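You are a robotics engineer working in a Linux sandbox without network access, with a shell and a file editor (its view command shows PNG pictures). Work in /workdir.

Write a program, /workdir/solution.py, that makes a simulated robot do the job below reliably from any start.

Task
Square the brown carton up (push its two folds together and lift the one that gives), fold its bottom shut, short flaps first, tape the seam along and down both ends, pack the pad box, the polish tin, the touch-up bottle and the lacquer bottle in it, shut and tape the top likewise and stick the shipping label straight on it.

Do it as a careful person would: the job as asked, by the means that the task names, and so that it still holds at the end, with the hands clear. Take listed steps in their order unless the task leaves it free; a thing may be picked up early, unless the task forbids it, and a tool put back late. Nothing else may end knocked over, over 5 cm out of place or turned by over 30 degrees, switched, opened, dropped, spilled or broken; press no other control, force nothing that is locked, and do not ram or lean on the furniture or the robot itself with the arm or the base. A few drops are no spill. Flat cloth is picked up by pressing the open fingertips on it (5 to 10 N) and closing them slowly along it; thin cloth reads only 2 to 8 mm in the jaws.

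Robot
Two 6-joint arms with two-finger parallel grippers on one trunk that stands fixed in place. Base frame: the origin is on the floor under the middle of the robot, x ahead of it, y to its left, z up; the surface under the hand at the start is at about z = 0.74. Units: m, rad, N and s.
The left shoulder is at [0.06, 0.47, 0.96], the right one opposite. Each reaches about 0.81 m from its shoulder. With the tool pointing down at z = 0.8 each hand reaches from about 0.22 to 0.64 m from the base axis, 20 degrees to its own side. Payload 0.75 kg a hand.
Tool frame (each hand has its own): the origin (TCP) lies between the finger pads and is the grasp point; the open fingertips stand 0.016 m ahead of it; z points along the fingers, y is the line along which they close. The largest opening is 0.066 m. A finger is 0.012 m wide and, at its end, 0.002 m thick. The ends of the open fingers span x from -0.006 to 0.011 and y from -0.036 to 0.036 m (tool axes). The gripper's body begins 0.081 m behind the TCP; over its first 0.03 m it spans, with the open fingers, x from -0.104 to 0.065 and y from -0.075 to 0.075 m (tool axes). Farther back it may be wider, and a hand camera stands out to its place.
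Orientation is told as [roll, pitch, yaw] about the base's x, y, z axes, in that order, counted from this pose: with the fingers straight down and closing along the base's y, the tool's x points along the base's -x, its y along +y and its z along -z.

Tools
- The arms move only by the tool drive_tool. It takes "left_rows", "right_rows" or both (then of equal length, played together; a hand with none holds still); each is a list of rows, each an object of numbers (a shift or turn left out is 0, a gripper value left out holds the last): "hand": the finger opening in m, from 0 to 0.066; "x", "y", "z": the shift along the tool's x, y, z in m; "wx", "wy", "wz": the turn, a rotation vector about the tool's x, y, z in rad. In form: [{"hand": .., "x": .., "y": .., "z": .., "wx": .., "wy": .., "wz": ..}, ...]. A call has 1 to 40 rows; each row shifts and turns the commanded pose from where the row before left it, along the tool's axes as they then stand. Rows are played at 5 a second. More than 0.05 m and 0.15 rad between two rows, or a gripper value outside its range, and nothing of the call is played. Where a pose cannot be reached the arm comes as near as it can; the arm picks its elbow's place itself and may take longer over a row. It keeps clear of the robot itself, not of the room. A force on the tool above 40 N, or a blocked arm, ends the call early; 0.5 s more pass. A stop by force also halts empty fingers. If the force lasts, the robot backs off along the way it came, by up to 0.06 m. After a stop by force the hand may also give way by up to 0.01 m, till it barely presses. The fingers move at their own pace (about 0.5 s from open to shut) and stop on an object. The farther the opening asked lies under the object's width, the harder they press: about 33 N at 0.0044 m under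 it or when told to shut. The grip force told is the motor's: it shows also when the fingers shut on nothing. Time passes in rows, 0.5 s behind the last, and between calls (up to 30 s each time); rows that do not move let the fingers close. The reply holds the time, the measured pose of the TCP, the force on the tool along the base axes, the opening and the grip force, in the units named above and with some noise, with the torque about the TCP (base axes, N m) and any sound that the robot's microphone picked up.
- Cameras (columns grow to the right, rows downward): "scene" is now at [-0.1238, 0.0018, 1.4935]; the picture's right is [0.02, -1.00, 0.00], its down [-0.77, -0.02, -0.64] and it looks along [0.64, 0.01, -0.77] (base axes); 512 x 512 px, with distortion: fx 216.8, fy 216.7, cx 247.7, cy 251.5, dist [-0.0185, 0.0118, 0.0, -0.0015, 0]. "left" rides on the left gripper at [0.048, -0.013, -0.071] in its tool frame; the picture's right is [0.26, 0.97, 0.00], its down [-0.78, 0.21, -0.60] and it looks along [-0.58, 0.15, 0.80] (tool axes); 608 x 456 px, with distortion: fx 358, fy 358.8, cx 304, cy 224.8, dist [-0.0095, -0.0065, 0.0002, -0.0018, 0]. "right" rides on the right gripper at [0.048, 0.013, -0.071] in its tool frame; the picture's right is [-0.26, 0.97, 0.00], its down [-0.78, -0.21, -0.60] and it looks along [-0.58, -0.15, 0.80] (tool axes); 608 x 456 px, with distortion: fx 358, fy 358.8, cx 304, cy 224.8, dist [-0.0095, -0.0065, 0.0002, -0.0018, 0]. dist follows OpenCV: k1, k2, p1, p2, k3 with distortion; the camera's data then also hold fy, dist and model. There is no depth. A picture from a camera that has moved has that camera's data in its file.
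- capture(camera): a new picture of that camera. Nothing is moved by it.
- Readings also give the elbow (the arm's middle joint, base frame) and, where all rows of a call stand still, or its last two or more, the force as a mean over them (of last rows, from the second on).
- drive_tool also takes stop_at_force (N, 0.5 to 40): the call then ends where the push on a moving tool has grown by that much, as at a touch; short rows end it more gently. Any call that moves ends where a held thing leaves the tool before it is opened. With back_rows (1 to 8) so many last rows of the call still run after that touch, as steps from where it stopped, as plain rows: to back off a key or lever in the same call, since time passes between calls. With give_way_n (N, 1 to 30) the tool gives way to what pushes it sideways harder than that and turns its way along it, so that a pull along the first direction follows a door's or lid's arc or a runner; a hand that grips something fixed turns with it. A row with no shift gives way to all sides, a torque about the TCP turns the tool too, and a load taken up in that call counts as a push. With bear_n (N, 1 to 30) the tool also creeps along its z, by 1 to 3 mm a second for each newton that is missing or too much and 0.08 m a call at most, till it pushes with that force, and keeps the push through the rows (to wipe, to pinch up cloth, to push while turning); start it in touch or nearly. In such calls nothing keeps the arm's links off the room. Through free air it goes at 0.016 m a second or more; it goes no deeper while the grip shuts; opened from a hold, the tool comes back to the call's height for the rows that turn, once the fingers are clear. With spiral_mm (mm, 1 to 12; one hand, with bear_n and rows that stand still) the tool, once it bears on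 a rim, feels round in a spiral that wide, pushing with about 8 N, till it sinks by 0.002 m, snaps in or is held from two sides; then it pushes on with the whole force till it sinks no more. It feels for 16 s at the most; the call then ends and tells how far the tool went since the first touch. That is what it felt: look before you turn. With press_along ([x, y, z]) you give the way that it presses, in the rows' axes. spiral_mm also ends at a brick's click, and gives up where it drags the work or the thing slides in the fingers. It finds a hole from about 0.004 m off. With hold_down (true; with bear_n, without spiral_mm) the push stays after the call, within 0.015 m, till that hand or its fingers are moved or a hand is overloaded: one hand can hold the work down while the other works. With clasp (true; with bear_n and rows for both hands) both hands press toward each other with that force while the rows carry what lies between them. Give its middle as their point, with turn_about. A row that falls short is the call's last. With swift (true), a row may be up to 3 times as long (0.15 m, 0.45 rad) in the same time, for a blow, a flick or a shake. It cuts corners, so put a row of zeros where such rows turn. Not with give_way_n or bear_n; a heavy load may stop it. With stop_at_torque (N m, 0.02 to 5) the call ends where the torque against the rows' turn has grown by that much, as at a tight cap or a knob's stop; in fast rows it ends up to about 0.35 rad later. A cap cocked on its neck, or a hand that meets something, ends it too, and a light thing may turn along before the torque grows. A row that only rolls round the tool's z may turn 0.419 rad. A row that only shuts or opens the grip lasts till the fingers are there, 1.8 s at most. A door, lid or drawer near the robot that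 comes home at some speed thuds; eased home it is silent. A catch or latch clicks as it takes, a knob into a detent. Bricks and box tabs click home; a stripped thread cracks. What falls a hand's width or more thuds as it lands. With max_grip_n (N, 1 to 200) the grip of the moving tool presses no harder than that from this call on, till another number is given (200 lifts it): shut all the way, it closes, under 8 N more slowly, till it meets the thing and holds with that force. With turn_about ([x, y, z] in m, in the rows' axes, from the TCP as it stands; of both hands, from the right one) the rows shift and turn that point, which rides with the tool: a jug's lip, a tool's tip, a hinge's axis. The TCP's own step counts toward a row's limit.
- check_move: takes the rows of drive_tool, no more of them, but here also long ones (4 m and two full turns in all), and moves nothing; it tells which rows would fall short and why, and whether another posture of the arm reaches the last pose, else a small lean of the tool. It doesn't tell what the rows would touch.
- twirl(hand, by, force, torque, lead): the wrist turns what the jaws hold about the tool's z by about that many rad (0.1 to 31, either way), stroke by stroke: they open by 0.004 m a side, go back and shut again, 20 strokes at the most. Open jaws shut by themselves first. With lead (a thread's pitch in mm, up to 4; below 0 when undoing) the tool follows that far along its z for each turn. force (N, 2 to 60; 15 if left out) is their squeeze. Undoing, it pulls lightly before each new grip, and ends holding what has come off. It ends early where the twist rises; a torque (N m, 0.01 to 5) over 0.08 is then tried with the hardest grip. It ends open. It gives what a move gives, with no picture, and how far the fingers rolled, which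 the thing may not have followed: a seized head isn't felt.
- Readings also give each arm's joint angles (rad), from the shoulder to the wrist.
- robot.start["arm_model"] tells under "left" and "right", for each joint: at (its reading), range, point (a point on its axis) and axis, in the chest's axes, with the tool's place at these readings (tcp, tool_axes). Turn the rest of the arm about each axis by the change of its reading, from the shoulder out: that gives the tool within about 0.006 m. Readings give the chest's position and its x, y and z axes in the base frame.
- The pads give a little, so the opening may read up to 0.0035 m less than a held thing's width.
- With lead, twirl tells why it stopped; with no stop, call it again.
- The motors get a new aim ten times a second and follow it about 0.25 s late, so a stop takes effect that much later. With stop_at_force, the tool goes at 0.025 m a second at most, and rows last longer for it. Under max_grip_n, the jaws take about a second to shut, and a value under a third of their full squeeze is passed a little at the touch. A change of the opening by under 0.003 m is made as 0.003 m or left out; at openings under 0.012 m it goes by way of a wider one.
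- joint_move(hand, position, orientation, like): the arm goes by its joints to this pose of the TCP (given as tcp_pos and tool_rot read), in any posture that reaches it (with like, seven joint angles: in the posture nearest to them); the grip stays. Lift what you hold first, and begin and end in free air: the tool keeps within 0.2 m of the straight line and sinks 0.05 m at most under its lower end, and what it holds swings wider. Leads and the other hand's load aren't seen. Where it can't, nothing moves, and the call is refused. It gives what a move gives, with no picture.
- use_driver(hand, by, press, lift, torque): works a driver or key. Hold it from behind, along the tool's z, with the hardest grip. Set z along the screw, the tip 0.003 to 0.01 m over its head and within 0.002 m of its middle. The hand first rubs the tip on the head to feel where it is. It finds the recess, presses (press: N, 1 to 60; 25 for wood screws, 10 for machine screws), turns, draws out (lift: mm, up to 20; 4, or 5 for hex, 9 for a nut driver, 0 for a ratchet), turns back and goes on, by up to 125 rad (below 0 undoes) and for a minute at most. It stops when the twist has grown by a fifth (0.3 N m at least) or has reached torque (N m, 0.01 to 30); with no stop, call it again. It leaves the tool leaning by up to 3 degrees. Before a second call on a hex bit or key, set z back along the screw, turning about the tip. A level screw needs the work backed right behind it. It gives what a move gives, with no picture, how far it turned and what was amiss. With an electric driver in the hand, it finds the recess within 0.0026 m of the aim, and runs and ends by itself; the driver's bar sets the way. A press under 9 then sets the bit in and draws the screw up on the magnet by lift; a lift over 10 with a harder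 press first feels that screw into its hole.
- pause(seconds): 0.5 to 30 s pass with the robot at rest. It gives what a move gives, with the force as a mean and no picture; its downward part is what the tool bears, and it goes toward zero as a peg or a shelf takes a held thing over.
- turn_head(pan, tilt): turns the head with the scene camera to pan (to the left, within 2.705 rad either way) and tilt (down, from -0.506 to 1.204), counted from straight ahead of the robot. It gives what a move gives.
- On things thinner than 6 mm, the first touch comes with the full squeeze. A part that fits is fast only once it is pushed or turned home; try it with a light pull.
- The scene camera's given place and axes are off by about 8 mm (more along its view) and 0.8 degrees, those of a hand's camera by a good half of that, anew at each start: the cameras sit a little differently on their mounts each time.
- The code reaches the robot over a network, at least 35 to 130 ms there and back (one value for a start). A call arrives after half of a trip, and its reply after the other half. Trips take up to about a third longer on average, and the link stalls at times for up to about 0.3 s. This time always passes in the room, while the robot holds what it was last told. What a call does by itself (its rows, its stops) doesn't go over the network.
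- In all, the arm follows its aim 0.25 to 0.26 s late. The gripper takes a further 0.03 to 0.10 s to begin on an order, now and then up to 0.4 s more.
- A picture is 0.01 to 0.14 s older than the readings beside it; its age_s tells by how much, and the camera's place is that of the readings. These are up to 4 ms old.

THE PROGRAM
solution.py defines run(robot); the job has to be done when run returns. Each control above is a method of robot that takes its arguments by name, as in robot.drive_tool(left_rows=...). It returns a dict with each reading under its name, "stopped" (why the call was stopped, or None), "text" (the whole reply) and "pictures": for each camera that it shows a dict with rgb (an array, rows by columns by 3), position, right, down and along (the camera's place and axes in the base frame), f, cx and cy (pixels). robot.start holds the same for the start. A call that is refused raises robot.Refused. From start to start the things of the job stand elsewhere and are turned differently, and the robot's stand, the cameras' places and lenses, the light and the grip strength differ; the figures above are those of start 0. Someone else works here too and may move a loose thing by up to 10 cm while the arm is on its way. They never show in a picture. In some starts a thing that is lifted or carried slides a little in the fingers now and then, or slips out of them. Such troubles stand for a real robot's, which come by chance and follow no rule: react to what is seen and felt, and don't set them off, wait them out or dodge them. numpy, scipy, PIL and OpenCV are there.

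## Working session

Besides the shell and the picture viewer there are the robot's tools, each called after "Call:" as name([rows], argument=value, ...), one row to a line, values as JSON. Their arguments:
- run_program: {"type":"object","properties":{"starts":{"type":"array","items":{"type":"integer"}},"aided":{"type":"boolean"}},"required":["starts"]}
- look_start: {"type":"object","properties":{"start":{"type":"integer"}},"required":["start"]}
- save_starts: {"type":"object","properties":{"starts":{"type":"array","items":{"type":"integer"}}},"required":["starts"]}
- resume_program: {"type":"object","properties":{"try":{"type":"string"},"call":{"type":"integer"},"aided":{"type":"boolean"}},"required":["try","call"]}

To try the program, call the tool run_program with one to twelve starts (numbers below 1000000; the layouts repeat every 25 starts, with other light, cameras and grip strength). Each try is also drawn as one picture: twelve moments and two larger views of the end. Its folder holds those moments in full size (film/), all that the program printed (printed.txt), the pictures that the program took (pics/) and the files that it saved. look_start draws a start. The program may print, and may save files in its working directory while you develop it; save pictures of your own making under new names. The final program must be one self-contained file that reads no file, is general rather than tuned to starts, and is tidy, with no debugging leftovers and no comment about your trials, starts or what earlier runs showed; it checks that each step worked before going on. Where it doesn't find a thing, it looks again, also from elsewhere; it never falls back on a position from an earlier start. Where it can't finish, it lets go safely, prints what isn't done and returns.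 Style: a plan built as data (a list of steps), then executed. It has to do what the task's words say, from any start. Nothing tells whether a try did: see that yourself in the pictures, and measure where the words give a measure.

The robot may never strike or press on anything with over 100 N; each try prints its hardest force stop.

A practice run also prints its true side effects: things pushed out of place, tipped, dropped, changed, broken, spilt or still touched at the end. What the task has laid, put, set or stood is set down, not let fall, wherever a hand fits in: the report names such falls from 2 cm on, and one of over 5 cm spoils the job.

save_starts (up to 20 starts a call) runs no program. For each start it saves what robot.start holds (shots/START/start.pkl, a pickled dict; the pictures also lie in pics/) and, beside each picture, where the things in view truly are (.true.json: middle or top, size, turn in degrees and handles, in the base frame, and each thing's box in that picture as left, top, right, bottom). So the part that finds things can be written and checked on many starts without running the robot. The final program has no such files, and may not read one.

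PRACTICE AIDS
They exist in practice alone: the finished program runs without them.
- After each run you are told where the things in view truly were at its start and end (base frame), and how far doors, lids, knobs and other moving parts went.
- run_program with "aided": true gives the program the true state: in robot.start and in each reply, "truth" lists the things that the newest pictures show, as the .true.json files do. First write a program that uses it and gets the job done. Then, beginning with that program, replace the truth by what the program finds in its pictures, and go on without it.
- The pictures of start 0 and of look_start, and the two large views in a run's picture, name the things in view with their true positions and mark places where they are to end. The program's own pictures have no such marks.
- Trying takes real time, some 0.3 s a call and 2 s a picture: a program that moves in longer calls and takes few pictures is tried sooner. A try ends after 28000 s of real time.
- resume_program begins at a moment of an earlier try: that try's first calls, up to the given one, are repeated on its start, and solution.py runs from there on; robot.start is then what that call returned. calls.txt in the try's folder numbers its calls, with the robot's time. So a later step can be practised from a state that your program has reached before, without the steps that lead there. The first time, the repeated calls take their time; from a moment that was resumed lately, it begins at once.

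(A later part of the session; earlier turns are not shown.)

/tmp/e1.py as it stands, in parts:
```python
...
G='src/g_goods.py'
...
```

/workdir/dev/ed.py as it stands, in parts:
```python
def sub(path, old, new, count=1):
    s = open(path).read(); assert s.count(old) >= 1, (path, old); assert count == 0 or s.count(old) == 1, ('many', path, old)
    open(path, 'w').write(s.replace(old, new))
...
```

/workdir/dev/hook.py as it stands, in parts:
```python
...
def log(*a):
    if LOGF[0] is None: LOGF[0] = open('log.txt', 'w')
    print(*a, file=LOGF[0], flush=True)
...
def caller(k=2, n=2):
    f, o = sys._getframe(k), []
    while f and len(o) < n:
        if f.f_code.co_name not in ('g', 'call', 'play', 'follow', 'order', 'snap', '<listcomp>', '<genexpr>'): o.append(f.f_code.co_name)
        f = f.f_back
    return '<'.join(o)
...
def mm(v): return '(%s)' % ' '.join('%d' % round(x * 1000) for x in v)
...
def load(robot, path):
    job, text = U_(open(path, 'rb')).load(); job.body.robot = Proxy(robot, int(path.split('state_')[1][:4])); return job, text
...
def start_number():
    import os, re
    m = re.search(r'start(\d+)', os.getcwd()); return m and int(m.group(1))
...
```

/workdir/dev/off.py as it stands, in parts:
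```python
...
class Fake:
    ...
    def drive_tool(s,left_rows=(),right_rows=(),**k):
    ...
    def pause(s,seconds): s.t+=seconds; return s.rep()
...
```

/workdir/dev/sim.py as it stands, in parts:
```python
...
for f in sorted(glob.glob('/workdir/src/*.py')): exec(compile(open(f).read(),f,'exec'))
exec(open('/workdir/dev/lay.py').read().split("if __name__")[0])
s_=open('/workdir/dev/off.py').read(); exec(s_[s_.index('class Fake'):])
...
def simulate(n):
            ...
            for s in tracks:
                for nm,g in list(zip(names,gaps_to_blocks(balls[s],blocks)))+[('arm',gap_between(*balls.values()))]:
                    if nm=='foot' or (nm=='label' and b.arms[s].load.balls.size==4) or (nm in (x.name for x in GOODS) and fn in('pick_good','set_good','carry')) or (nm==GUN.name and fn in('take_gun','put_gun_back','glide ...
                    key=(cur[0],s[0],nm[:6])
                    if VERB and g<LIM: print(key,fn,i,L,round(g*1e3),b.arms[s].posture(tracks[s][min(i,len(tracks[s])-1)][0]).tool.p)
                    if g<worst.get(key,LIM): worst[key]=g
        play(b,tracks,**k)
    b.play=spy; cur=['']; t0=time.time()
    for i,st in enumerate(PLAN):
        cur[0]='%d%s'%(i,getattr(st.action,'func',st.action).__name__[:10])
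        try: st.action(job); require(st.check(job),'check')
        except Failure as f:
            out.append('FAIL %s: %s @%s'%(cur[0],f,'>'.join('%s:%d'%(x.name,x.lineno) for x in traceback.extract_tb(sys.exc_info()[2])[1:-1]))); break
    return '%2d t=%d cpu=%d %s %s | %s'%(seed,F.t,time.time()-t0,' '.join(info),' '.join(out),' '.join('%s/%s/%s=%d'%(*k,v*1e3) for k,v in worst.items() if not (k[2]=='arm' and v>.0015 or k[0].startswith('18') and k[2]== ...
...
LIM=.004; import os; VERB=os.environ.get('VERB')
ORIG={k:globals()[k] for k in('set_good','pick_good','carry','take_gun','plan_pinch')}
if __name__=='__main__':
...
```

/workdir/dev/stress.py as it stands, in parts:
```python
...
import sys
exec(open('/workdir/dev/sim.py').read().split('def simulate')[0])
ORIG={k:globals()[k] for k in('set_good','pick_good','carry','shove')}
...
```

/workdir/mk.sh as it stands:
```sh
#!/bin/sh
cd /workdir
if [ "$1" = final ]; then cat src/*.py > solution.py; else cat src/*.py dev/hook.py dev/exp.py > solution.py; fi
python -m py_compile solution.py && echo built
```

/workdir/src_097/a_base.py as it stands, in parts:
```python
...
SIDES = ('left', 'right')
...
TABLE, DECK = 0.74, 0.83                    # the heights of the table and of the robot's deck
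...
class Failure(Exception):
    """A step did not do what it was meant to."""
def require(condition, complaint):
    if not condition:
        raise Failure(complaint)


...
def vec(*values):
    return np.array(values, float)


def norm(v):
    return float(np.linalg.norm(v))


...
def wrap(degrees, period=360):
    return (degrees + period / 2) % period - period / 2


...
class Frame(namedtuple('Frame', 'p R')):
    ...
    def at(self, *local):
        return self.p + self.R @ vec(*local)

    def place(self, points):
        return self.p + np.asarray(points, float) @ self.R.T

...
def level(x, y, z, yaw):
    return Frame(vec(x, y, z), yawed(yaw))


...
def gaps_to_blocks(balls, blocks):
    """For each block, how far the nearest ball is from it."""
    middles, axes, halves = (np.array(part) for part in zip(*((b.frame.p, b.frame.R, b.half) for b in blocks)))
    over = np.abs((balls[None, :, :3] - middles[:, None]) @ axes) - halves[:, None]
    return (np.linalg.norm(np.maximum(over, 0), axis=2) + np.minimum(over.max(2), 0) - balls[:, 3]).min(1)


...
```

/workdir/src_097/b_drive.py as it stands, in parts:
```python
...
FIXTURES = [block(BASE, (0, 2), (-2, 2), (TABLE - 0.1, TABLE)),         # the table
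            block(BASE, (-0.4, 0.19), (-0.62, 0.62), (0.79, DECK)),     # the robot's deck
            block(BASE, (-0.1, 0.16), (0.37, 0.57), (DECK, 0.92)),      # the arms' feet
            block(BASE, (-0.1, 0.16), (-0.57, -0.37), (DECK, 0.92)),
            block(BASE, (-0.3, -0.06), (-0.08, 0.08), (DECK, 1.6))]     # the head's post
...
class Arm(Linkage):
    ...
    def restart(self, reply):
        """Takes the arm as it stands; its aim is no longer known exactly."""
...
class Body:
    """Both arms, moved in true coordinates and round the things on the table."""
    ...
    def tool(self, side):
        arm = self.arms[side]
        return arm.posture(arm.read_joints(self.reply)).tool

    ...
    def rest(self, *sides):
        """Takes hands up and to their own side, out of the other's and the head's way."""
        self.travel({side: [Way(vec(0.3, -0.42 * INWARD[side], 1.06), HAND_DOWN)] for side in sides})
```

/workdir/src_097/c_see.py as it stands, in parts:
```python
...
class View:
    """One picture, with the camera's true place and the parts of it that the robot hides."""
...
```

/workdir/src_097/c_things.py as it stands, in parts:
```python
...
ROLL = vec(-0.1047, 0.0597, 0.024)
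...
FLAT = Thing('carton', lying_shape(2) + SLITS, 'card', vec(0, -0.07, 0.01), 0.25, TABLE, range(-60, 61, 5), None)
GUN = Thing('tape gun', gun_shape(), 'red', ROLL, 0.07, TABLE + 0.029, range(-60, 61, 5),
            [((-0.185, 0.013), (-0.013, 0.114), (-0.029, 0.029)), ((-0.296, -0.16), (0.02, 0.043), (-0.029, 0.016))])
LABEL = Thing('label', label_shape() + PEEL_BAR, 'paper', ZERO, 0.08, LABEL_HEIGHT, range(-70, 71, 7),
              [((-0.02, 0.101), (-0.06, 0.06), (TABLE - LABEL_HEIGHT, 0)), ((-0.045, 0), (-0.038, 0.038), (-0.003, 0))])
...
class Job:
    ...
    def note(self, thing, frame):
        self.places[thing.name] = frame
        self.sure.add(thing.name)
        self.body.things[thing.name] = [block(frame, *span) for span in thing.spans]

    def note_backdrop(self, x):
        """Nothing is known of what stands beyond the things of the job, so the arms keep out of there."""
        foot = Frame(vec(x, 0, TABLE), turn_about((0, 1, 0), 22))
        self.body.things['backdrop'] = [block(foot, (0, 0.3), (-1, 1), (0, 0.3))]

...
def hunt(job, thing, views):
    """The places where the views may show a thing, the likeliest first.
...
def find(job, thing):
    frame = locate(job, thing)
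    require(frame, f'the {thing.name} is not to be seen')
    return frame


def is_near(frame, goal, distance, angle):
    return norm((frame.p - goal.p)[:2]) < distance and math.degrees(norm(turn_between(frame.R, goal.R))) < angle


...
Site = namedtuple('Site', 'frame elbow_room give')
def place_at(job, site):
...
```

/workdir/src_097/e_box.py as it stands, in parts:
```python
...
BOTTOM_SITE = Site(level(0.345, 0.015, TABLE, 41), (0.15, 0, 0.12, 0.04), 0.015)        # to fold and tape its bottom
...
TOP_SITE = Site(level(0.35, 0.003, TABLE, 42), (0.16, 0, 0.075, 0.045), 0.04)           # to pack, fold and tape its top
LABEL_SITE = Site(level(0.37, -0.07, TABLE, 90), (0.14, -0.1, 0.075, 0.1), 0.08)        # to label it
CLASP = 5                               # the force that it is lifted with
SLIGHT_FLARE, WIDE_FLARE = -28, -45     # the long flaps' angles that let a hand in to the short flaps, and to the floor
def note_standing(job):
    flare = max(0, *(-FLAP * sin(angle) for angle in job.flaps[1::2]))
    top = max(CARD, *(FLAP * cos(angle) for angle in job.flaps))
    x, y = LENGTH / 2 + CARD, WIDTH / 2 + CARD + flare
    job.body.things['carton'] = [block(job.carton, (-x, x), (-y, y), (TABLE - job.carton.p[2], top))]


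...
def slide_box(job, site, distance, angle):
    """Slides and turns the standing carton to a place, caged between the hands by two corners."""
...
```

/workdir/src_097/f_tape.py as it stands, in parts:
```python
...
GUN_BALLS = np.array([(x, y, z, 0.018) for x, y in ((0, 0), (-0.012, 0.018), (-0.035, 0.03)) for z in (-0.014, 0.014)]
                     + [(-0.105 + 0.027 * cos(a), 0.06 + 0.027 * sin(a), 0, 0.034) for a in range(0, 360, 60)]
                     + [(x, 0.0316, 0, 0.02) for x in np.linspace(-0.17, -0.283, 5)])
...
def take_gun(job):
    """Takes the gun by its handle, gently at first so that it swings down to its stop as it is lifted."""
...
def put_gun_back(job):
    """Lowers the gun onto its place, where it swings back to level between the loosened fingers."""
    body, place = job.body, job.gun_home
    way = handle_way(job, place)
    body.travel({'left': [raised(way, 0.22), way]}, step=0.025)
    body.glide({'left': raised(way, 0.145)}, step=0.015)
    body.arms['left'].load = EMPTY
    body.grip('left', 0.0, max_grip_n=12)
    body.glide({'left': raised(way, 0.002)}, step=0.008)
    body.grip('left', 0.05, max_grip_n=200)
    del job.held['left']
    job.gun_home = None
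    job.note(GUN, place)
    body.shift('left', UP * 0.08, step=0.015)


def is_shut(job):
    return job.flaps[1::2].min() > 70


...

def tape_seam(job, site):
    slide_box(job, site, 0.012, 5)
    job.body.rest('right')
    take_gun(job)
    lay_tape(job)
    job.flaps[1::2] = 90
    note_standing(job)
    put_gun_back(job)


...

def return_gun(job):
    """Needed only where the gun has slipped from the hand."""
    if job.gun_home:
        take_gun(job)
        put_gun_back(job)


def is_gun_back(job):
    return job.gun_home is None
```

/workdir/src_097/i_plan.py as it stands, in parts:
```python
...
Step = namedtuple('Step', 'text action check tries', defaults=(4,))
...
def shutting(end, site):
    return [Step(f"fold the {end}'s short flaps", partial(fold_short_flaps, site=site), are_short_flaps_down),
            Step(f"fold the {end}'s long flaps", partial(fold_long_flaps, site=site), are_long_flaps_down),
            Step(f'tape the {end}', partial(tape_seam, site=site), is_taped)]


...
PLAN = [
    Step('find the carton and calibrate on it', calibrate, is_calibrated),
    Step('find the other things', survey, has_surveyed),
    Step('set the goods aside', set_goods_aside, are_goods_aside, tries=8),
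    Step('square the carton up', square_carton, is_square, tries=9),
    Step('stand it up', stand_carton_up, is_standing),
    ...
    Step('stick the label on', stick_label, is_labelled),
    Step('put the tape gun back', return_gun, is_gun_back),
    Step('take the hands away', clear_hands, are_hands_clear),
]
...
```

```bash
cd /workdir && export OMP_NUM_THREADS=1 OPENBLAS_NUM_THREADS=1; python - <<'E'
exec(open('dev/ed.py').read())
sub('src/f_tape.py','''    del job.held['left']
    job.gun_home = None
    job.note(GUN, place)
''','''    del job.held['left']
    job.note(GUN, place)
''')
sub('src/f_tape.py','''def is_shut(job):''','''def is_gun_back(job):
    if job.gun_home and is_near(find(job, GUN), job.gun_home, 0.015, 10):
        job.gun_home = None
    return not job.gun_home


def return_gun(job):
    """Takes a gun that has slipped from the hand back to its place; the carton makes way for that."""
    if not is_gun_back(job):
        require(job.places[GUN.name].at(*ROLL)[1] > job.carton.p[1], 'the tape gun is out of reach')
        slide_box(job, CLEAR_SITE, 0.02, 10)
        take_gun(job)
        put_gun_back(job)


def is_shut(job):''')
s=open('src/f_tape.py').read(); i=s.index('def return_gun(job):\n    """Needed only'); open('src/f_tape.py','w').write(s[:i])
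sub('src/f_tape.py','''def tape_seam(job, site):
''','''def tape_seam(job, site):
    return_gun(job)
''')
sub('src/e_box.py','''CLASP = 5 ''','''CLEAR_SITE = Site(level(0.345, 0.01, TABLE, 42), (0, 0, 0.03, 0.2), 0.12)               # to get at a dropped tape gun
CLASP = 5 ''')
sub('src/i_plan.py','''partial(tape_seam, site=site), is_taped)]''','''partial(tape_seam, site=site), is_taped),
            Step('put the tape gun back', return_gun, is_gun_back)]''')
sub('src/i_plan.py','''    Step('put the tape gun back', return_gun, is_gun_back),
    Step('take the hands away\'''','''    Step('take the hands away\'''')
sub('src/c_things.py','TABLE + 0.029, range(-60, 61, 5),','TABLE + 0.029, range(-180, 180, 5),')
E
tail -c 300 src/f_tape.py | cat -A | tail -5; cat src/c_see.py
```

```text
        if not spots:$
            return True$
    return False$
$
$
# ---------------------------------------------------------------- pictures

def ramp(values, low, high):
    return np.clip((values - low) / (high - low), 0, 1)


def camera_frame(picture):
    u, _, v = np.linalg.svd(np.c_[picture['right'], picture['down'], picture['along']])
    return Frame(vec(*picture['position']), u @ v)


def nudged(frame, change):
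    """A frame turned by the first three numbers and shifted by the last three, in its own axes."""
    return frame * Frame(change[3:], turn(change[:3]))


HUES = {'card': (33, 7, 0.33), 'amber': (30, 10, 0.55), 'red': (359, 12, 0.55), 'yellow': (46, 6, 0.62),
        'teal': (196, 10, 0.42)}                    # hue, its tolerance, saturation


class View:
    """One picture, with the camera's true place and the parts of it that the robot hides."""

    def __init__(self, eyes, camera, picture):
        body = eyes.body
        self.camera = camera
        self.focus, self.centre = vec(picture['f'], picture['fy']), vec(picture['cx'], picture['cy'])
        self.distortion = vec(*picture['dist'])
        self.given = camera_frame(picture)
        self.joints = {side: arm.read_joints(body.reply) for side, arm in body.arms.items()}
        self.openings = {side: body.opening(side) for side in SIDES}
        if camera in SIDES:
            self.mount = eyes.mounts[camera]
            self.joints[camera] = AS_DRAWN[camera].joints_near(self.given * self.mount.inverse, self.joints[camera])
        self.read_colours(picture['rgb'])
        self.align(eyes.errors)

    def posture_with(self, side, errors):
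        return Linkage(side, errors[6:]).posture(self.joints[side])

    def frame_with(self, errors):
        """The camera's place, given its mount's six errors and, on a hand, the arm's nine."""
        if self.camera not in SIDES:
            return nudged(self.given, errors)
        return nudged(self.posture_with(self.camera, errors).tool * self.mount, errors[:6])

    def align(self, errors):
        self.frame = self.frame_with(errors[self.camera])
        self.maps = {}
        columns, rows = np.meshgrid(*(np.arange(1.5, count, 4) for count in self.size))
        pixels = np.c_[columns.ravel(), rows.ravel()]
        deck = FIXTURES[1]
        hidden = (np.abs(deck.frame.local(self.on_level(pixels, DECK))) <= deck.half + 0.002)[:, :2].all(1)
        rays = self.rays(pixels)
        for side in SIDES:
            on_hand = hand_balls(self.openings[side])
            balls = arm_balls(self.posture_with(side, errors[side]), on_hand)
            if side == self.camera:
                balls = np.delete(balls, slice(8, len(on_hand)), axis=0)
            middles = self.frame.local(balls[:, :3])
            touch = np.sqrt(np.maximum((middles ** 2).sum(1) - (1.1 * balls[:, 3]) ** 2, 1e-6))
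            hidden |= (rays @ middles.T > touch).any(1)
        self.hidden = cv2.resize(hidden.reshape(rows.shape).astype(np.uint8), self.size) > 0

    def project(self, points, frame=None):
        local = (frame or self.frame).local(points)
        flat = np.clip(local[..., :2] / np.maximum(local[..., 2:], 1e-3), -30, 30)
        x, y = flat[..., 0], flat[..., 1]
        k1, k2, p1, p2, _ = self.distortion
        r = np.minimum(x * x + y * y, 2.5)
        gain = 1 + k1 * r + k2 * r * r
        return np.stack([x * gain + 2 * p1 * x * y + p2 * (r + 2 * x * x),
                         y * gain + 2 * p2 * x * y + p1 * (r + 2 * y * y)], -1) * self.focus + self.centre

    def rays(self, pixels):
        """Unit vectors in the camera's axes."""
        lens = np.c_[np.r_[np.diag(self.focus), [(0, 0)]], np.r_[self.centre, 1]]
        flat = cv2.undistortPoints(np.reshape(pixels, (-1, 1, 2)).astype(float), lens, self.distortion)[:, 0]
        rays = np.c_[flat, np.ones(len(flat))]
        return rays / np.linalg.norm(rays, axis=1, keepdims=True)

    def on_level(self, pixels, z):
        rays = self.rays(pixels) @ self.frame.R.T
        return self.frame.p + rays * (z - self.frame.p[2]) / np.minimum(rays[:, 2:], -1e-3)

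    def scale(self, point):
        """Pixels to a metre at a point."""
        return self.focus[0] / max(self.frame.local(point)[2], 0.1)

    def read_colours(self, rgb):
        """Takes out the colour cast, going by the many grey things in view."""
        rgb = cv2.GaussianBlur(rgb.astype(np.float32), (0, 0), 0.6)
        self.glare = ramp(rgb[..., :2].min(2), 235, 253)
        some = rgb[::4, ::4].reshape(-1, 3)
        grey = some[(some.min(1) > 0.76 * some.max(1)) & (some.min(1) > 25) & (some.max(1) < 245)]
        rgb /= np.median(grey / grey.mean(1, keepdims=True), axis=0).astype(np.float32)
        self.hue, saturation, self.value = cv2.split(cv2.cvtColor(rgb, cv2.COLOR_RGB2HSV))
        self.saturation = saturation * self.value / (self.value + 10)
        self.size = self.hue.shape[::-1]

    def likeness(self, colour):
        """For each pixel, how like that colour it is; not a number where the robot is in the way."""
        if colour not in self.maps:
            if colour in HUES:
                hue, tolerance, saturation = HUES[colour]
                like = ramp(self.saturation, 0.15 * saturation, saturation)
                like *= ramp(-np.abs(wrap(self.hue - hue)), -2 * tolerance, -tolerance)
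                if colour == 'yellow':      # it is bright enough to be washed out
                    like = np.maximum(like, self.glare)
            elif colour == 'dark':
                like = -np.log(self.value * (1 + 2 * ramp(self.saturation, 0.15, 0.65)) + 15)
            else:
                like = 1.5 * np.log(self.value * (1 - self.saturation) + 60)
                if colour == 'paper':
                    like = cv2.morphologyEx(like, cv2.MORPH_CLOSE, np.ones((5, 5) if self.camera in SIDES else (3, 3)))
            self.maps[colour] = np.where(self.hidden, np.nan, like).astype(np.float32)
        return self.maps[colour]

    def sample(self, colours, pixels):
        """Each row of `pixels` read in the likeness of its own colour."""
        values = np.empty(pixels.shape[:2], np.float32)
        for colour in set(colours):
            rows = colours == colour
            values[rows] = cv2.remap(self.likeness(colour), pixels[rows].astype(np.float32), None, cv2.INTER_LINEAR,
                                     borderValue=math.nan)
        return values


def frames_of(views):
    return [view.frame for view in views]


# A shape is a list of convex parts. The nearer ones cover the farther, and flat ones lie on top of all others.
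Part = namedtuple('Part', 'colour corners is_flat', defaults=(False,))
Fit = namedtuple('Fit', 'values support seen doubt')


def cuboid(colour, xs, ys, zs):
    return Part(colour, np.array(list(itertools.product(xs, ys, zs)), float), len(zs) == 1)


def drum(colour, rings, x=0.0, y=0.0):
    """An upright round part, by the heights and radii of its rings."""
    corners = [(x + r * cos(a), y + r * sin(a), z) for z, r in rings for a in range(0, 360, 15)]
    return Part(colour, np.array(corners), len(rings) == 1)


def placed(frame, shape):
    return [part._replace(corners=frame.place(part.corners)) for part in shape]


def corners_of(shape):
    return np.concatenate([part.corners for part in shape])


class Outline:
    """Points on the edges that a shape shows to a camera, each of them between two of its corners."""

    def __init__(self, view, shape, frame, spacing):
        corners = corners_of(shape)
        pixels, depths = view.project(corners, frame), frame.local(corners)[:, 2]
        hulls, samples, starts = [], [np.zeros((0, 6))], np.cumsum([0] + [len(part.corners) for part in shape])
        order = sorted(range(len(shape)), key=lambda n: (shape[n].is_flat, -norm(shape[n].corners.mean(0) - frame.p)))
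        for layer, number in enumerate(order):
            own = np.arange(starts[number], starts[number + 1])
            first = own[cv2.convexHull(pixels[own].astype(np.float32), returnPoints=False)[:, 0]]
            second = np.roll(first, -1)
            runs = pixels[second] - pixels[first]
            lengths = np.linalg.norm(runs, axis=1) + 1e-6
            if depths[own].min() > 0.015:
                normals, ends = runs[:, ::-1] * (1, -1) / lengths[:, None], np.cumsum(lengths)
                marks = np.arange(spacing / 2, ends[-1], spacing)
                edge = np.searchsorted(ends, marks)
                samples.append(np.c_[first[edge], second[edge], 1 - (ends[edge] - marks) / lengths[edge],
                                     normals[edge], np.full(len(edge), layer)])
                hulls.append((layer, normals, (normals * pixels[first]).sum(1)))
        samples, colours = np.concatenate(samples), np.array([shape[number].colour for number in order] + [''])
        self.ends, self.shares = samples[:, :2].astype(int), samples[:, 2:3]
        self.normals, layers = samples[:, 3:5], samples[:, 5].astype(int)
        self.colours = colours[layers]
        outside, beside = view.project(self.points(corners), frame) + self.normals, np.full(len(layers), -1)
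        for layer, normals, reaches in hulls:
            beside[(outside @ normals.T < reaches).all(1)] = layer
        near_picture = (np.abs(outside - view.centre) < view.size).all(1)
        self.keep((beside < layers) & (colours[beside] != self.colours) & near_picture)

    def keep(self, chosen):
        self.ends, self.shares = self.ends[chosen], self.shares[chosen]
        self.normals, self.colours = self.normals[chosen], self.colours[chosen]

    def points(self, corners):
        return corners[self.ends[:, 0]] * (1 - self.shares) + corners[self.ends[:, 1]] * self.shares

    def match(self, view, pixels, radius):
        """Seeks an edge across each point, keeps the points that have one and returns how many were in sight."""
        steps = np.arange(-math.ceil(radius) - 3, math.ceil(radius) + 3.1, 0.5)
        profiles = view.sample(self.colours, pixels[:, None] + steps[:, None] * self.normals[:, None])
        taps = np.arange(-2.5, 2.6, 0.5)
        taps *= np.exp(-taps ** 2 / 2)
        falls = np.lib.stride_tricks.sliding_window_view(profiles, len(taps), axis=1) @ (-2 * taps / np.abs(taps).sum())
        steps, middle = steps[5:-5], falls[:, 1:-1]
        in_sight = np.isfinite(falls[:, len(steps) // 2])
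        peaks = (middle >= falls[:, :-2]) & (middle > falls[:, 2:]) & (middle > 0.12)
        merits = np.where(peaks, np.minimum(middle, 0.6) * (1 - 0.5 * np.abs(steps[1:-1]) / (radius + 1)), 0)
        best, rows = merits.argmax(1) + 1, np.arange(len(falls))
        before, at, after = (falls[rows, best + i] for i in (-1, 0, 1))
        found = in_sight & (merits.max(1, initial=0) > 0)
        offsets = steps[best] + 0.25 * (after - before) / np.maximum(2 * at - before - after, 1e-6)
        self.targets = ((pixels * self.normals).sum(1) + offsets)[found]
        self.keep(found)
        return in_sight.sum()

    def errors(self, view, corners, frame):
        return (view.project(self.points(corners), frame) * self.normals).sum(1) - self.targets


def fit(views, model, guess, spread, radii, start=None):
    """The numbers for which `model`, giving a shape and the cameras' places, agrees best with the views.

    They are taken to lie about `spread` from `guess`; edges are sought within each of the `radii` in turn.
    """
    guess, spread = vec(*guess), vec(*spread)
    values = guess if start is None else start
    for radius in radii:
        shape, frames = model(values)
        corners, matches, seen = corners_of(shape), [], 0
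        for number, (view, frame) in enumerate(zip(views, frames)):
            outline = Outline(view, shape, frame, 5 if view.camera in SIDES else 2.5)
            reach = max(radius * view.scale(corners.mean(0)), 2)
            seen += outline.match(view, view.project(outline.points(corners), frame), reach)
            matches.append((number, outline, max(reach / 5, 0.7)))

        def misfit(trial):
            trial_shape, trial_frames = model(trial)
            trial_corners = corners_of(trial_shape)
            errors = np.concatenate([outline.errors(views[number], trial_corners, trial_frames[number]) / tolerance
                                     for number, outline, tolerance in matches])
            return np.r_[np.sign(errors) * np.sqrt(np.log1p(errors ** 2)), 2 * (trial - guess) / spread]

        result = least_squares(misfit, values, x_scale=spread, max_nfev=6, ftol=1e-3)
        values = result.x
    agreeing = (np.abs(result.fun[:-len(guess)]) < 1.3).sum()
    return Fit(values, agreeing / max(seen, 1), seen, 2 * np.sqrt(np.diag(np.linalg.inv(result.jac.T @ result.jac))))


def seek(views, shape, around, radius, step, turns=(0,)):
    """The place near `around`, turned by one of `turns`, where a shape's outline stands out best; with its score."""
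    marks = np.arange(-(radius // step), radius // step + 1) * step
    shifts = np.array([(x, y, 0) for x in marks for y in marks])
    size = np.ptp(corners_of(shape), axis=0).max()
    best = -math.inf, around
    for angle in turns:
        frame = around.moved(ZERO, angle)
        parts, total, seen, wanted = placed(frame, shape), np.zeros(len(shifts)), 0, 1
        for view in views:
            scale = view.scale(frame.p)
            outline = Outline(view, parts, view.frame, max(size * scale / 20, 1.5))
            pixels = view.project(outline.points(corners_of(parts))[:, None] + shifts)
            across = outline.normals[:, None] * max(0.8 * step * scale, 1.2)
            contrast = view.sample(outline.colours, pixels - across) - view.sample(outline.colours, pixels + across)
            total += np.nansum(np.tanh(contrast / 0.25), axis=0)
            seen, wanted = seen + np.isfinite(contrast).sum(0), max(wanted, len(contrast))
        scores = total / (0.5 * wanted + 0.75 * seen)
        if scores.max() > best[0]:
            best = scores.max(), frame.moved(shifts[scores.argmax()])
    return best


def blobs(view, colour, size, z):
    """Where, on a level, the view shows patches of this colour and size; the plainest first."""
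    like = view.likeness(colour)
    like = np.where(np.isnan(like), np.nanmedian(like), like)
    width = 0.3 * size * view.scale(view.on_level(view.centre, z)[0])
    patches = cv2.GaussianBlur(like, (0, 0), width) - cv2.GaussianBlur(like, (0, 0), 2.5 * width)
    rows, columns = np.nonzero((patches == cv2.dilate(patches, np.ones((5, 5)))) & (patches > 0.02))
    order = np.argsort(-patches[rows, columns])
    return view.on_level(np.c_[columns, rows][order], z) if len(order) else np.zeros((0, 3))


class Eyes:
    """The three cameras, and where to hold the hands so that theirs see a thing."""

    def __init__(self, body):
        self.body = body
        self.errors = {'scene': np.zeros(6), 'left': np.zeros(15), 'right': np.zeros(15)}
        self.mounts = {side: arm.read_tool(body.reply).inverse * camera_frame(body.reply['pictures'][side])
                       for side, arm in body.arms.items()}

    def snap(self, camera):
        if not self.body.at_rest:
            self.body.wait(0.6)
        return View(self, camera, self.body.robot.capture(camera=camera)['pictures'][camera])

    def calibrate(self, views, shape, frame):
        """Finds the errors of the joints and the cameras' mounts from views of a known shape near `frame`."""
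        def errors_in(values):
            return {'scene': values[3:9], 'left': values[9:24], 'right': values[24:]}

        def model(values):
            errors = errors_in(values)
            return (placed(frame * level(*values[:2], 0, values[2]), shape),
                    [view.frame_with(errors[view.camera]) for view in views])

        values = np.r_[ZERO, self.errors['scene'], self.errors['left'], self.errors['right']]
        on_hand = [0.008] * 3 + [0.005] * 3 + [0.03, 0.01, 0.02, 0.08, 0.08, 0.08] + [0.008, 0.008, 0.004]
        spread = [0.015, 0.015, 3] + [0.012] * 3 + [0.008] * 3 + on_hand * 2
        for radii in ((0.09, 0.06, 0.045, 0.03), (0.045, 0.03, 0.015, 0.007), (0.015, 0.007, 0.003, 0.002)):
            result = fit(views, model, values * 0, spread, radii, start=values)
            values = result.values
            for view in views:
                view.align(errors_in(values))
        self.errors = errors_in(values)
        for side, arm in self.body.arms.items():
            arm.errors = self.errors[side][6:]
        return frame * level(*values[:2], 0, values[2]), result.support

    def stance(self, side, target, direction, distance):
        """Joint angles from which the camera sees `target` past the fingertips, with a chance roll; or None."""
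        body, mount = self.body, self.mounts[side]
        sight = Frame(mount.p, axes_from(mount.R[:, 2] + 0.4 * UP, mount.R[:, 0]))
        eye = Frame(target - unit(direction) * distance, axes_from(direction, body.random.normal(size=3)))
        track, least = body.arms[side].best_track([eye * sight.inverse])
        if least < 0.12:
            return None
        q, = track
        is_easy = q[2] > 0.8 and abs(q[3]) < 1.7 and abs(q[4]) > 0.2
        return q if is_easy and body.room(side, q, WIDE).min() > 0.035 else None

    def go(self, stances):
        arms = self.body.arms
        self.body.travel({side: [Way(*arms[side].posture(q).tool, WIDE if arms[side].load is EMPTY else None)]
                          for side, q in stances.items()})

    def near_stance(self, side, target, direction, distance):
        """A stance that looks about that way, and is not far to go to."""
        arm, found = self.body.arms[side], []
        for spread in np.linspace(0.01, 0.5, 1200):
            q = self.stance(side, target, unit(direction) + self.body.random.normal(0, spread, 3),
                            distance * (1 + self.body.random.uniform(0, 1.5 * spread)))
            if q is not None:
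                found.append((np.abs(q - arm.q).max() + abs(q[5]) + 8 * spread, q))
            if len(found) == 12:
                break
        require(found, f'the {side} camera cannot be brought to bear')
        return min(found, key=lambda option: option[0])[1]

    def peer(self, side, target, direction, distance):
        self.go({side: self.near_stance(side, target, direction, distance)})
        return self.snap(side)

    def circle(self, side, target, count):
        """Pictures of one place from postures that differ as much as they can."""
        random = self.body.random
        directions = (heading(random.uniform(0, 360)) * random.uniform(0, 1) - UP for _ in range(2500))
        stances = (self.stance(side, target, direction, random.uniform(0.26, 0.38)) for direction in directions)
        options = [q for q in stances if q is not None and q[4] > 0 and abs(q[5]) < 2.4]
        require(len(options) > count, f'the {side} camera cannot be brought to bear')
        options, chosen = np.array(options), [self.body.arms[side].q]
        for _ in range(count):
            apart = np.linalg.norm((options[:, None] - chosen) * (2, 2, 2, 1, 1.5, 0.6), axis=2).min(1)
            chosen.append(options[apart.argmax()])
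        views, q, chosen = [], chosen[0], chosen[1:]
        while chosen:
            q = chosen.pop(int(np.abs(np.array(chosen) - q).max(1).argmin()))
            self.go({side: q})
            views.append(self.snap(side))
        return views
```

```bash
cd /workdir && export OMP_NUM_THREADS=1 OPENBLAS_NUM_THREADS=1; cat > /tmp/gh.py <<'E'
import glob,pickle,time,sys
for f in sorted(glob.glob('/workdir/src/*.py')): exec(compile(open(f).read(),f,'exec'))
class U_(pickle.Unpickler):
    def persistent_load(s,n): return globals()[n]
    def find_class(s,m,n): return globals()[n] if n in globals() and not m.startswith(('numpy','scipy')) else super().find_class(m,n)
def one(d):
    st=sorted(glob.glob(d+'/state_*.pkl')); job,text=U_(open(st[1],'rb')).load()
    if text!='find the other things': return d+' skip'
    views=[]
    for f in sorted(glob.glob(d+'/cap*.pkl')):
        c=pickle.load(open(f,'rb'))
        if c['tag'].startswith('overviews'):
            job.body.reply=c['rep']; views.append(View(job.eyes,c['cam'],c['pic'])); tr=[x for x in c['truth'] or [] if 'gun' in x['name']] or locals().get('tr')
            if len(views)==3: break
    t=level(*tr[0]['centre'],tr[0]['yaw'])*level(.1415,-.0505,0,0) if tr else None; o=[]
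    for turns in (range(-60,61,5),GUN.turns):
        t0=time.time(); r=hunt(job,GUN._replace(turns=turns),views); o.append('%s %.1fs'%([(int(norm(f.p-t.p)*1e3),int(wrap(f.yaw-t.yaw))) if t else None for f in r[:3]],time.time()-t0))
    return d[-11:]+' '+' | '.join(o)
from multiprocessing import Pool
with Pool(2) as p:
    for r in p.imap(one,sorted(glob.glob('/workdir/runs/08[79]_start*'))+sorted(glob.glob('/workdir/runs/09[34]_start*'))): print(r,flush=True)
E
python /tmp/gh.py 2>&1 | tail -50
```

```text
087_start51 [(5, 3)] 0.9s | [(5, 3)] 2.3s
087_start52 [(5, 0)] 1.1s | [(5, 0)] 3.0s
087_start53 [(13, -2)] 1.1s | [(13, -2)] 3.0s
087_start54 [(6, 0)] 1.0s | [(6, 0)] 2.7s
087_start56 [(4, 0)] 1.3s | [(4, 0)] 3.4s
087_start57 [(10, -1)] 1.2s | [(10, -1)] 3.0s
087_start59 [(5, -2)] 1.0s | [(5, -2)] 2.6s
087_start60 [(12, 3), (115, -12)] 1.0s | [(12, 3), (115, -12)] 2.6s
087_start61 [(14, 3)] 1.2s | [(14, 3), (417, -177)] 3.6s
087_start66 [(7, 3)] 1.2s | [(7, 3)] 3.3s
087_start67 [(8, -2), (156, -32)] 1.0s | [(8, -2), (156, -32), (389, 178)] 2.6s
087_start74 [(5, -2)] 1.5s | [(5, -2)] 3.8s
089_start55 [(8, -2)] 1.0s | [(8, -2)] 2.5s
089_start56 [(5, 0)] 1.2s | [(5, 0)] 3.2s
089_start58 [(9, 3)] 0.9s | [(9, 3)] 2.2s
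089_start61 [(14, 3)] 1.3s | [(14, 3)] 3.6s
089_start62 [(8, 1)] 1.0s | [(8, 1), (391, -179)] 2.7s
089_start63 [(4, 2)] 1.2s | [(4, 2)] 3.2s
089_start64 [(10, 3)] 1.1s | [(10, 3)] 2.6s
089_start65 [(9, -2)] 1.4s | [(9, -2)] 3.8s
089_start68 [(9, -2), (86, -2)] 1.1s | [(9, -2), (86, -2)] 3.0s
089_start69 [(7, -1), (109, -11)] 1.6s | [(7, -1), (109, -11)] 4.1s
089_start71 [(3, 0)] 1.2s | [(3, 0)] 3.0s
089_start72 [(2, -2)] 1.5s | [(2, -2), (396, -177)] 3.4s
93_start107 [(8, -1)] 1.5s | [(8, -1)] 3.9s
93_start108 [(9, 3)] 1.4s | [(9, 3)] 3.2s
93_start110 [(0, -2), (150, -32)] 1.3s | [(0, -2), (150, -32)] 3.2s
93_start201 [(11, 3)] 1.0s | [(11, 3)] 2.3s
93_start202 [(2, 0)] 1.1s | [(2, 0)] 2.7s
93_start203 [(13, -2)] 1.1s | [(13, -2)] 2.9s
93_start204 [(8, 0)] 1.2s | [(8, 0)] 3.2s
93_start205 [(6, -2), (157, -32), (97, -7)] 1.2s | [(6, -2), (157, -32)] 3.1s
93_start206 [(3, 0), (163, -35)] 1.5s | [(3, 0), (432, -180), (394, -180)] 4.0s
93_start207 [(5, -1)] 1.2s | [(5, -1)] 3.2s
93_start208 [(8, 3)] 1.0s | [(8, 3)] 2.8s
93_start209 [(7, 3)] 1.0s | [(7, 3)] 2.8s
94_start106 [(4, 0)] 1.4s | [(4, 0), (428, 175)] 3.6s
94_start110 [(3, -2)] 1.0s | [(3, -2)] 2.7s
94_start206 [(3, 0)] 1.4s | [(3, 0), (395, -180)] 3.9s
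94_start212 [(3, 1)] 1.0s | [(3, 1)] 2.6s
94_start215 [(4, -2)] 1.5s | [(4, -2), (400, -177)] 3.8s
94_start218 [(8, -2)] 1.3s | [(8, -2)] 3.3s
```

```bash
cd /workdir && export OMP_NUM_THREADS=1 OPENBLAS_NUM_THREADS=1; cat > dev/gunsim.py <<'E'
# offline: a dropped gun at random places beside the standing carton is taken home
s0=open('/workdir/dev/sim.py').read().split("if __name__")[0]
s0=s0.replace("    for i,st in enumerate(PLAN):\n","""    rnd=np.random.default_rng(seed); top=seed%2; site=TOP_SITE if top else BOTTOM_SITE
    job.body.rest(*SIDES); job.note(LABEL,T['label']); job.note(GUN,T[GUN.name]); job.note_backdrop(T['label'].p[0]+.12); job.gun_home=T[GUN.name]
    f=place_at(job,site); job.carton=level(*f.p[:2],.8425 if top else .911,f.yaw); job.stands=True; job.opened=90; job.lower=90*top; job.flaps=vec(90,90,90,90); note_standing(job)
    while True:
        g=level(rnd.uniform(.3,.52),rnd.uniform(.1,.36),GUN.z,rnd.normal(0,45))*level(.1415,-.0505,0,0); bl=np.c_[g.place(GUN_BALLS[:,:3]),GUN_BALLS[:,3]]
        if gaps_to_blocks(bl,b.things['carton']+b.things['label']+FIXTURES[1:2]).min()>-.004: break
    T[GUN.name]=g; info.append('top%d gun %s y%d'%(top,np.round(g.at(-.187,.03,0)[:2],2),g.yaw))
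    G['sighting']=lambda th,v,gs,*a:(.9 if norm(T[th.name].p-gs.p)<.03 else 0,T[th.name])
    def pb(job): ORIG['put_gun_back'](job); T[GUN.name]=job.gun_home; info.append('c%s'%np.round(job.carton.p[:2],2))
    G['put_gun_back']=pb
    for i,st in enumerate([Step('',return_gun,is_gun_back)]):
""").replace("'plan_pinch')}","'plan_pinch','put_gun_back')}")
exec(s0)
from multiprocessing import Pool
with Pool(2,maxtasksperchild=1) as p:
    for r in p.imap(simulate,range(int(sys.argv[1]),int(sys.argv[2]))): print(r,flush=True)
E
python dev/gunsim.py 25 65 2>&1 | cut -c1-230
```

```text
Traceback (most recent call last):
  File "/workdir/dev/gunsim.py", line 15, in <module>
    exec(s0)
    ~~~~^^^^
  File "<string>", line 4
    exec(open('/workdir/dev/lay.py').read().split("
                                                  ^
SyntaxError: unterminated string literal (detected at line 4)
```

```bash
cd /workdir && export OMP_NUM_THREADS=1 OPENBLAS_NUM_THREADS=1; sed -i 's/\.split("if __name__")\[0\]$/.rsplit("if __name__",1)[0]/' dev/gunsim.py; python dev/gunsim.py 25 65 2>&1 | cut -c1-230
```

```text
25 t=74 cpu=0 top1 gun [0.3  0.28] y-6 c[0.35 0.  ]  | 0return_gun/l/deck=-2
26 t=95 cpu=0 top0 gun [0.31 0.19] y31 c[ 0.34 -0.04]  | 
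27 t=81 cpu=0 top1 gun [0.32 0.33] y-7 c[0.35 0.  ]  | 
28 t=98 cpu=1 top0 gun [0.42 0.18] y-15 c[ 0.34 -0.06]  | 
29 t=86 cpu=0 top1 gun [0.26 0.22] y-7 c[ 0.34 -0.04]  | 0return_gun/l/deck=-6
30 t=88 cpu=0 top0 gun [0.46 0.27] y106 c[0.34 0.02]  | 0return_gun/l/label=-12
31 t=85 cpu=0 top1 gun [0.36 0.25] y11 c[ 0.34 -0.06]  | 
32 t=89 cpu=0 top0 gun [0.29 0.23] y-1 c[ 0.34 -0.02]  | 0return_gun/l/deck=-6
33 t=99 cpu=0 top1 gun [0.34 0.21] y45 c[ 0.34 -0.06]  | 
34 t=88 cpu=1 top0 gun [0.34 0.29] y115 c[ 0.34 -0.01]  | 
35 t=89 cpu=0 top1 gun [0.36 0.17] y51 c[ 0.34 -0.11]  | 
36 t=86 cpu=0 top0 gun [0.29 0.19] y-11 c[ 0.34 -0.07]  | 0return_gun/l/deck=-5
37 t=91 cpu=0 top1 gun [0.41 0.3 ] y-59 c[ 0.34 -0.04]  | 
38 t=75 cpu=0 top0 gun [0.42 0.3 ] y39 c[0.34 0.02]  | 
39 t=94 cpu=0 top1 gun [0.33 0.22] y15 c[ 0.34 -0.02]  | 
40 t=88 cpu=0 top0 gun [0.41 0.29] y-34 c[0.34 0.02]  | 
41 t=77 cpu=0 top1 gun [0.47 0.27] y49 c[0.35 0.  ]  | 0return_gun/l/label=-9
42 t=76 cpu=0 top0 gun [0.41 0.28] y21 c[0.34 0.02]  | 0return_gun/l/label=-9
43 t=68 cpu=0 top1 gun [0.47 0.21] y43 c[ 0.34 -0.08]  | 0return_gun/l/label=-4
44 t=94 cpu=0 top0 gun [0.3  0.16] y16 c[ 0.34 -0.08]  | 0return_gun/l/deck=-2
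45 t=95 cpu=0 top1 gun [0.41 0.26] y78 c[ 0.34 -0.04]  | 
46 t=81 cpu=0 top0 gun [0.4  0.37] y-64 c[0.34 0.02]  | 
47 t=94 cpu=0 top1 gun [0.44 0.34] y-85 c[ 0.34 -0.06]  | 
48 t=100 cpu=0 top0 gun [0.34 0.23] y8 c[ 0.34 -0.02]  | 
49 t=71 cpu=0 top1 gun [0.42 0.34] y-3 c[0.35 0.  ]  | 
50 t=57 cpu=0 top0 gun [0.44 0.28] y30 c[0.34 0.02]  | 
51 t=101 cpu=1 top1 gun [0.3  0.33] y-49 c[ 0.34 -0.05]  | 
52 t=87 cpu=0 top0 gun [0.27 0.2 ] y29 c[ 0.34 -0.03]  | 0return_gun/l/deck=-6
53 t=92 cpu=0 top1 gun [0.28 0.24] y40 c[0.35 0.  ]  | 0return_gun/l/deck=-2
54 t=89 cpu=0 top0 gun [0.34 0.19] y56 c[ 0.34 -0.11]  | 
55 t=92 cpu=0 top1 gun [0.31 0.21] y2 c[ 0.34 -0.04]  | 0return_gun/l/deck=0
56 t=91 cpu=0 top0 gun [0.34 0.24] y43 c[ 0.34 -0.06]  | 
57 t=82 cpu=0 top1 gun [0.28 0.26] y24 c[0.35 0.  ]  | 0return_gun/l/deck=-6
58 t=98 cpu=1 top0 gun [0.35 0.38] y-95 c[ 0.34 -0.03]  | 
59 t=88 cpu=0 top1 gun [0.45 0.27] y86 c[ 0.34 -0.02]  | 
60 t=68 cpu=0 top0 gun [0.5  0.28] y48 c[0.34 0.02]  | 0return_gun/l/label=-11
61 t=76 cpu=0 top1 gun [0.33 0.3 ] y-25 c[0.35 0.  ]  | 
62 t=72 cpu=0 top0 gun [0.38 0.29] y-21 c[0.34 0.02]  | 
63 t=81 cpu=0 top1 gun [0.39 0.4 ] y-74 c[0.35 0.  ]  | 
64 t=90 cpu=0 top0 gun [0.36 0.27] y55 c[ 0.34 -0.02]  | 
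```

```bash
cd /workdir && cat > dev/exp.py <<'E'
S_ = start_number()
DROPS = {115: ('put_gun_back', 1, .7), 116: ('put_gun_back', 2, .8), 118: ('approach', 1, .35), 121: ('put_gun_back', 1, .55), 122: ('put_gun_back', 2, .97), 123: ('approach', 2, .5)}
if S_ == 119: UNTIL = 'set the goods aside'
if S_ in (115, 118, 121): UNTIL = 'turn it over'
_play = Body.play; CNT = [0]
def play_(self, tracks, **k):
    d = DROPS.get(S_); job = JOB[0]
    if d and job and job.held.get('left', (0,))[0] is GUN and list(tracks) == ['left'] and len(tracks['left']) > 12 and caller(2, 2) == 'travel<' + d[0]:
        CNT[0] += 1
        if CNT[0] == d[1]:
            n = int(len(tracks['left']) * d[2]); _play(self, {'left': tracks['left'][:n]}, **k)
            log('   DROP at', mm(self.tool('left').p), n, len(tracks['left']))
            self.reply = self.robot.drive_tool(left_rows=[{'hand': .04}] * 4); self.reply = self.robot.pause(seconds=2); self.arms['left'].restart(self.reply)
            raise Failure('dropped on purpose')
    return _play(self, tracks, **k)
Body.play = play_
E
./mk.sh
```

```text
built
```

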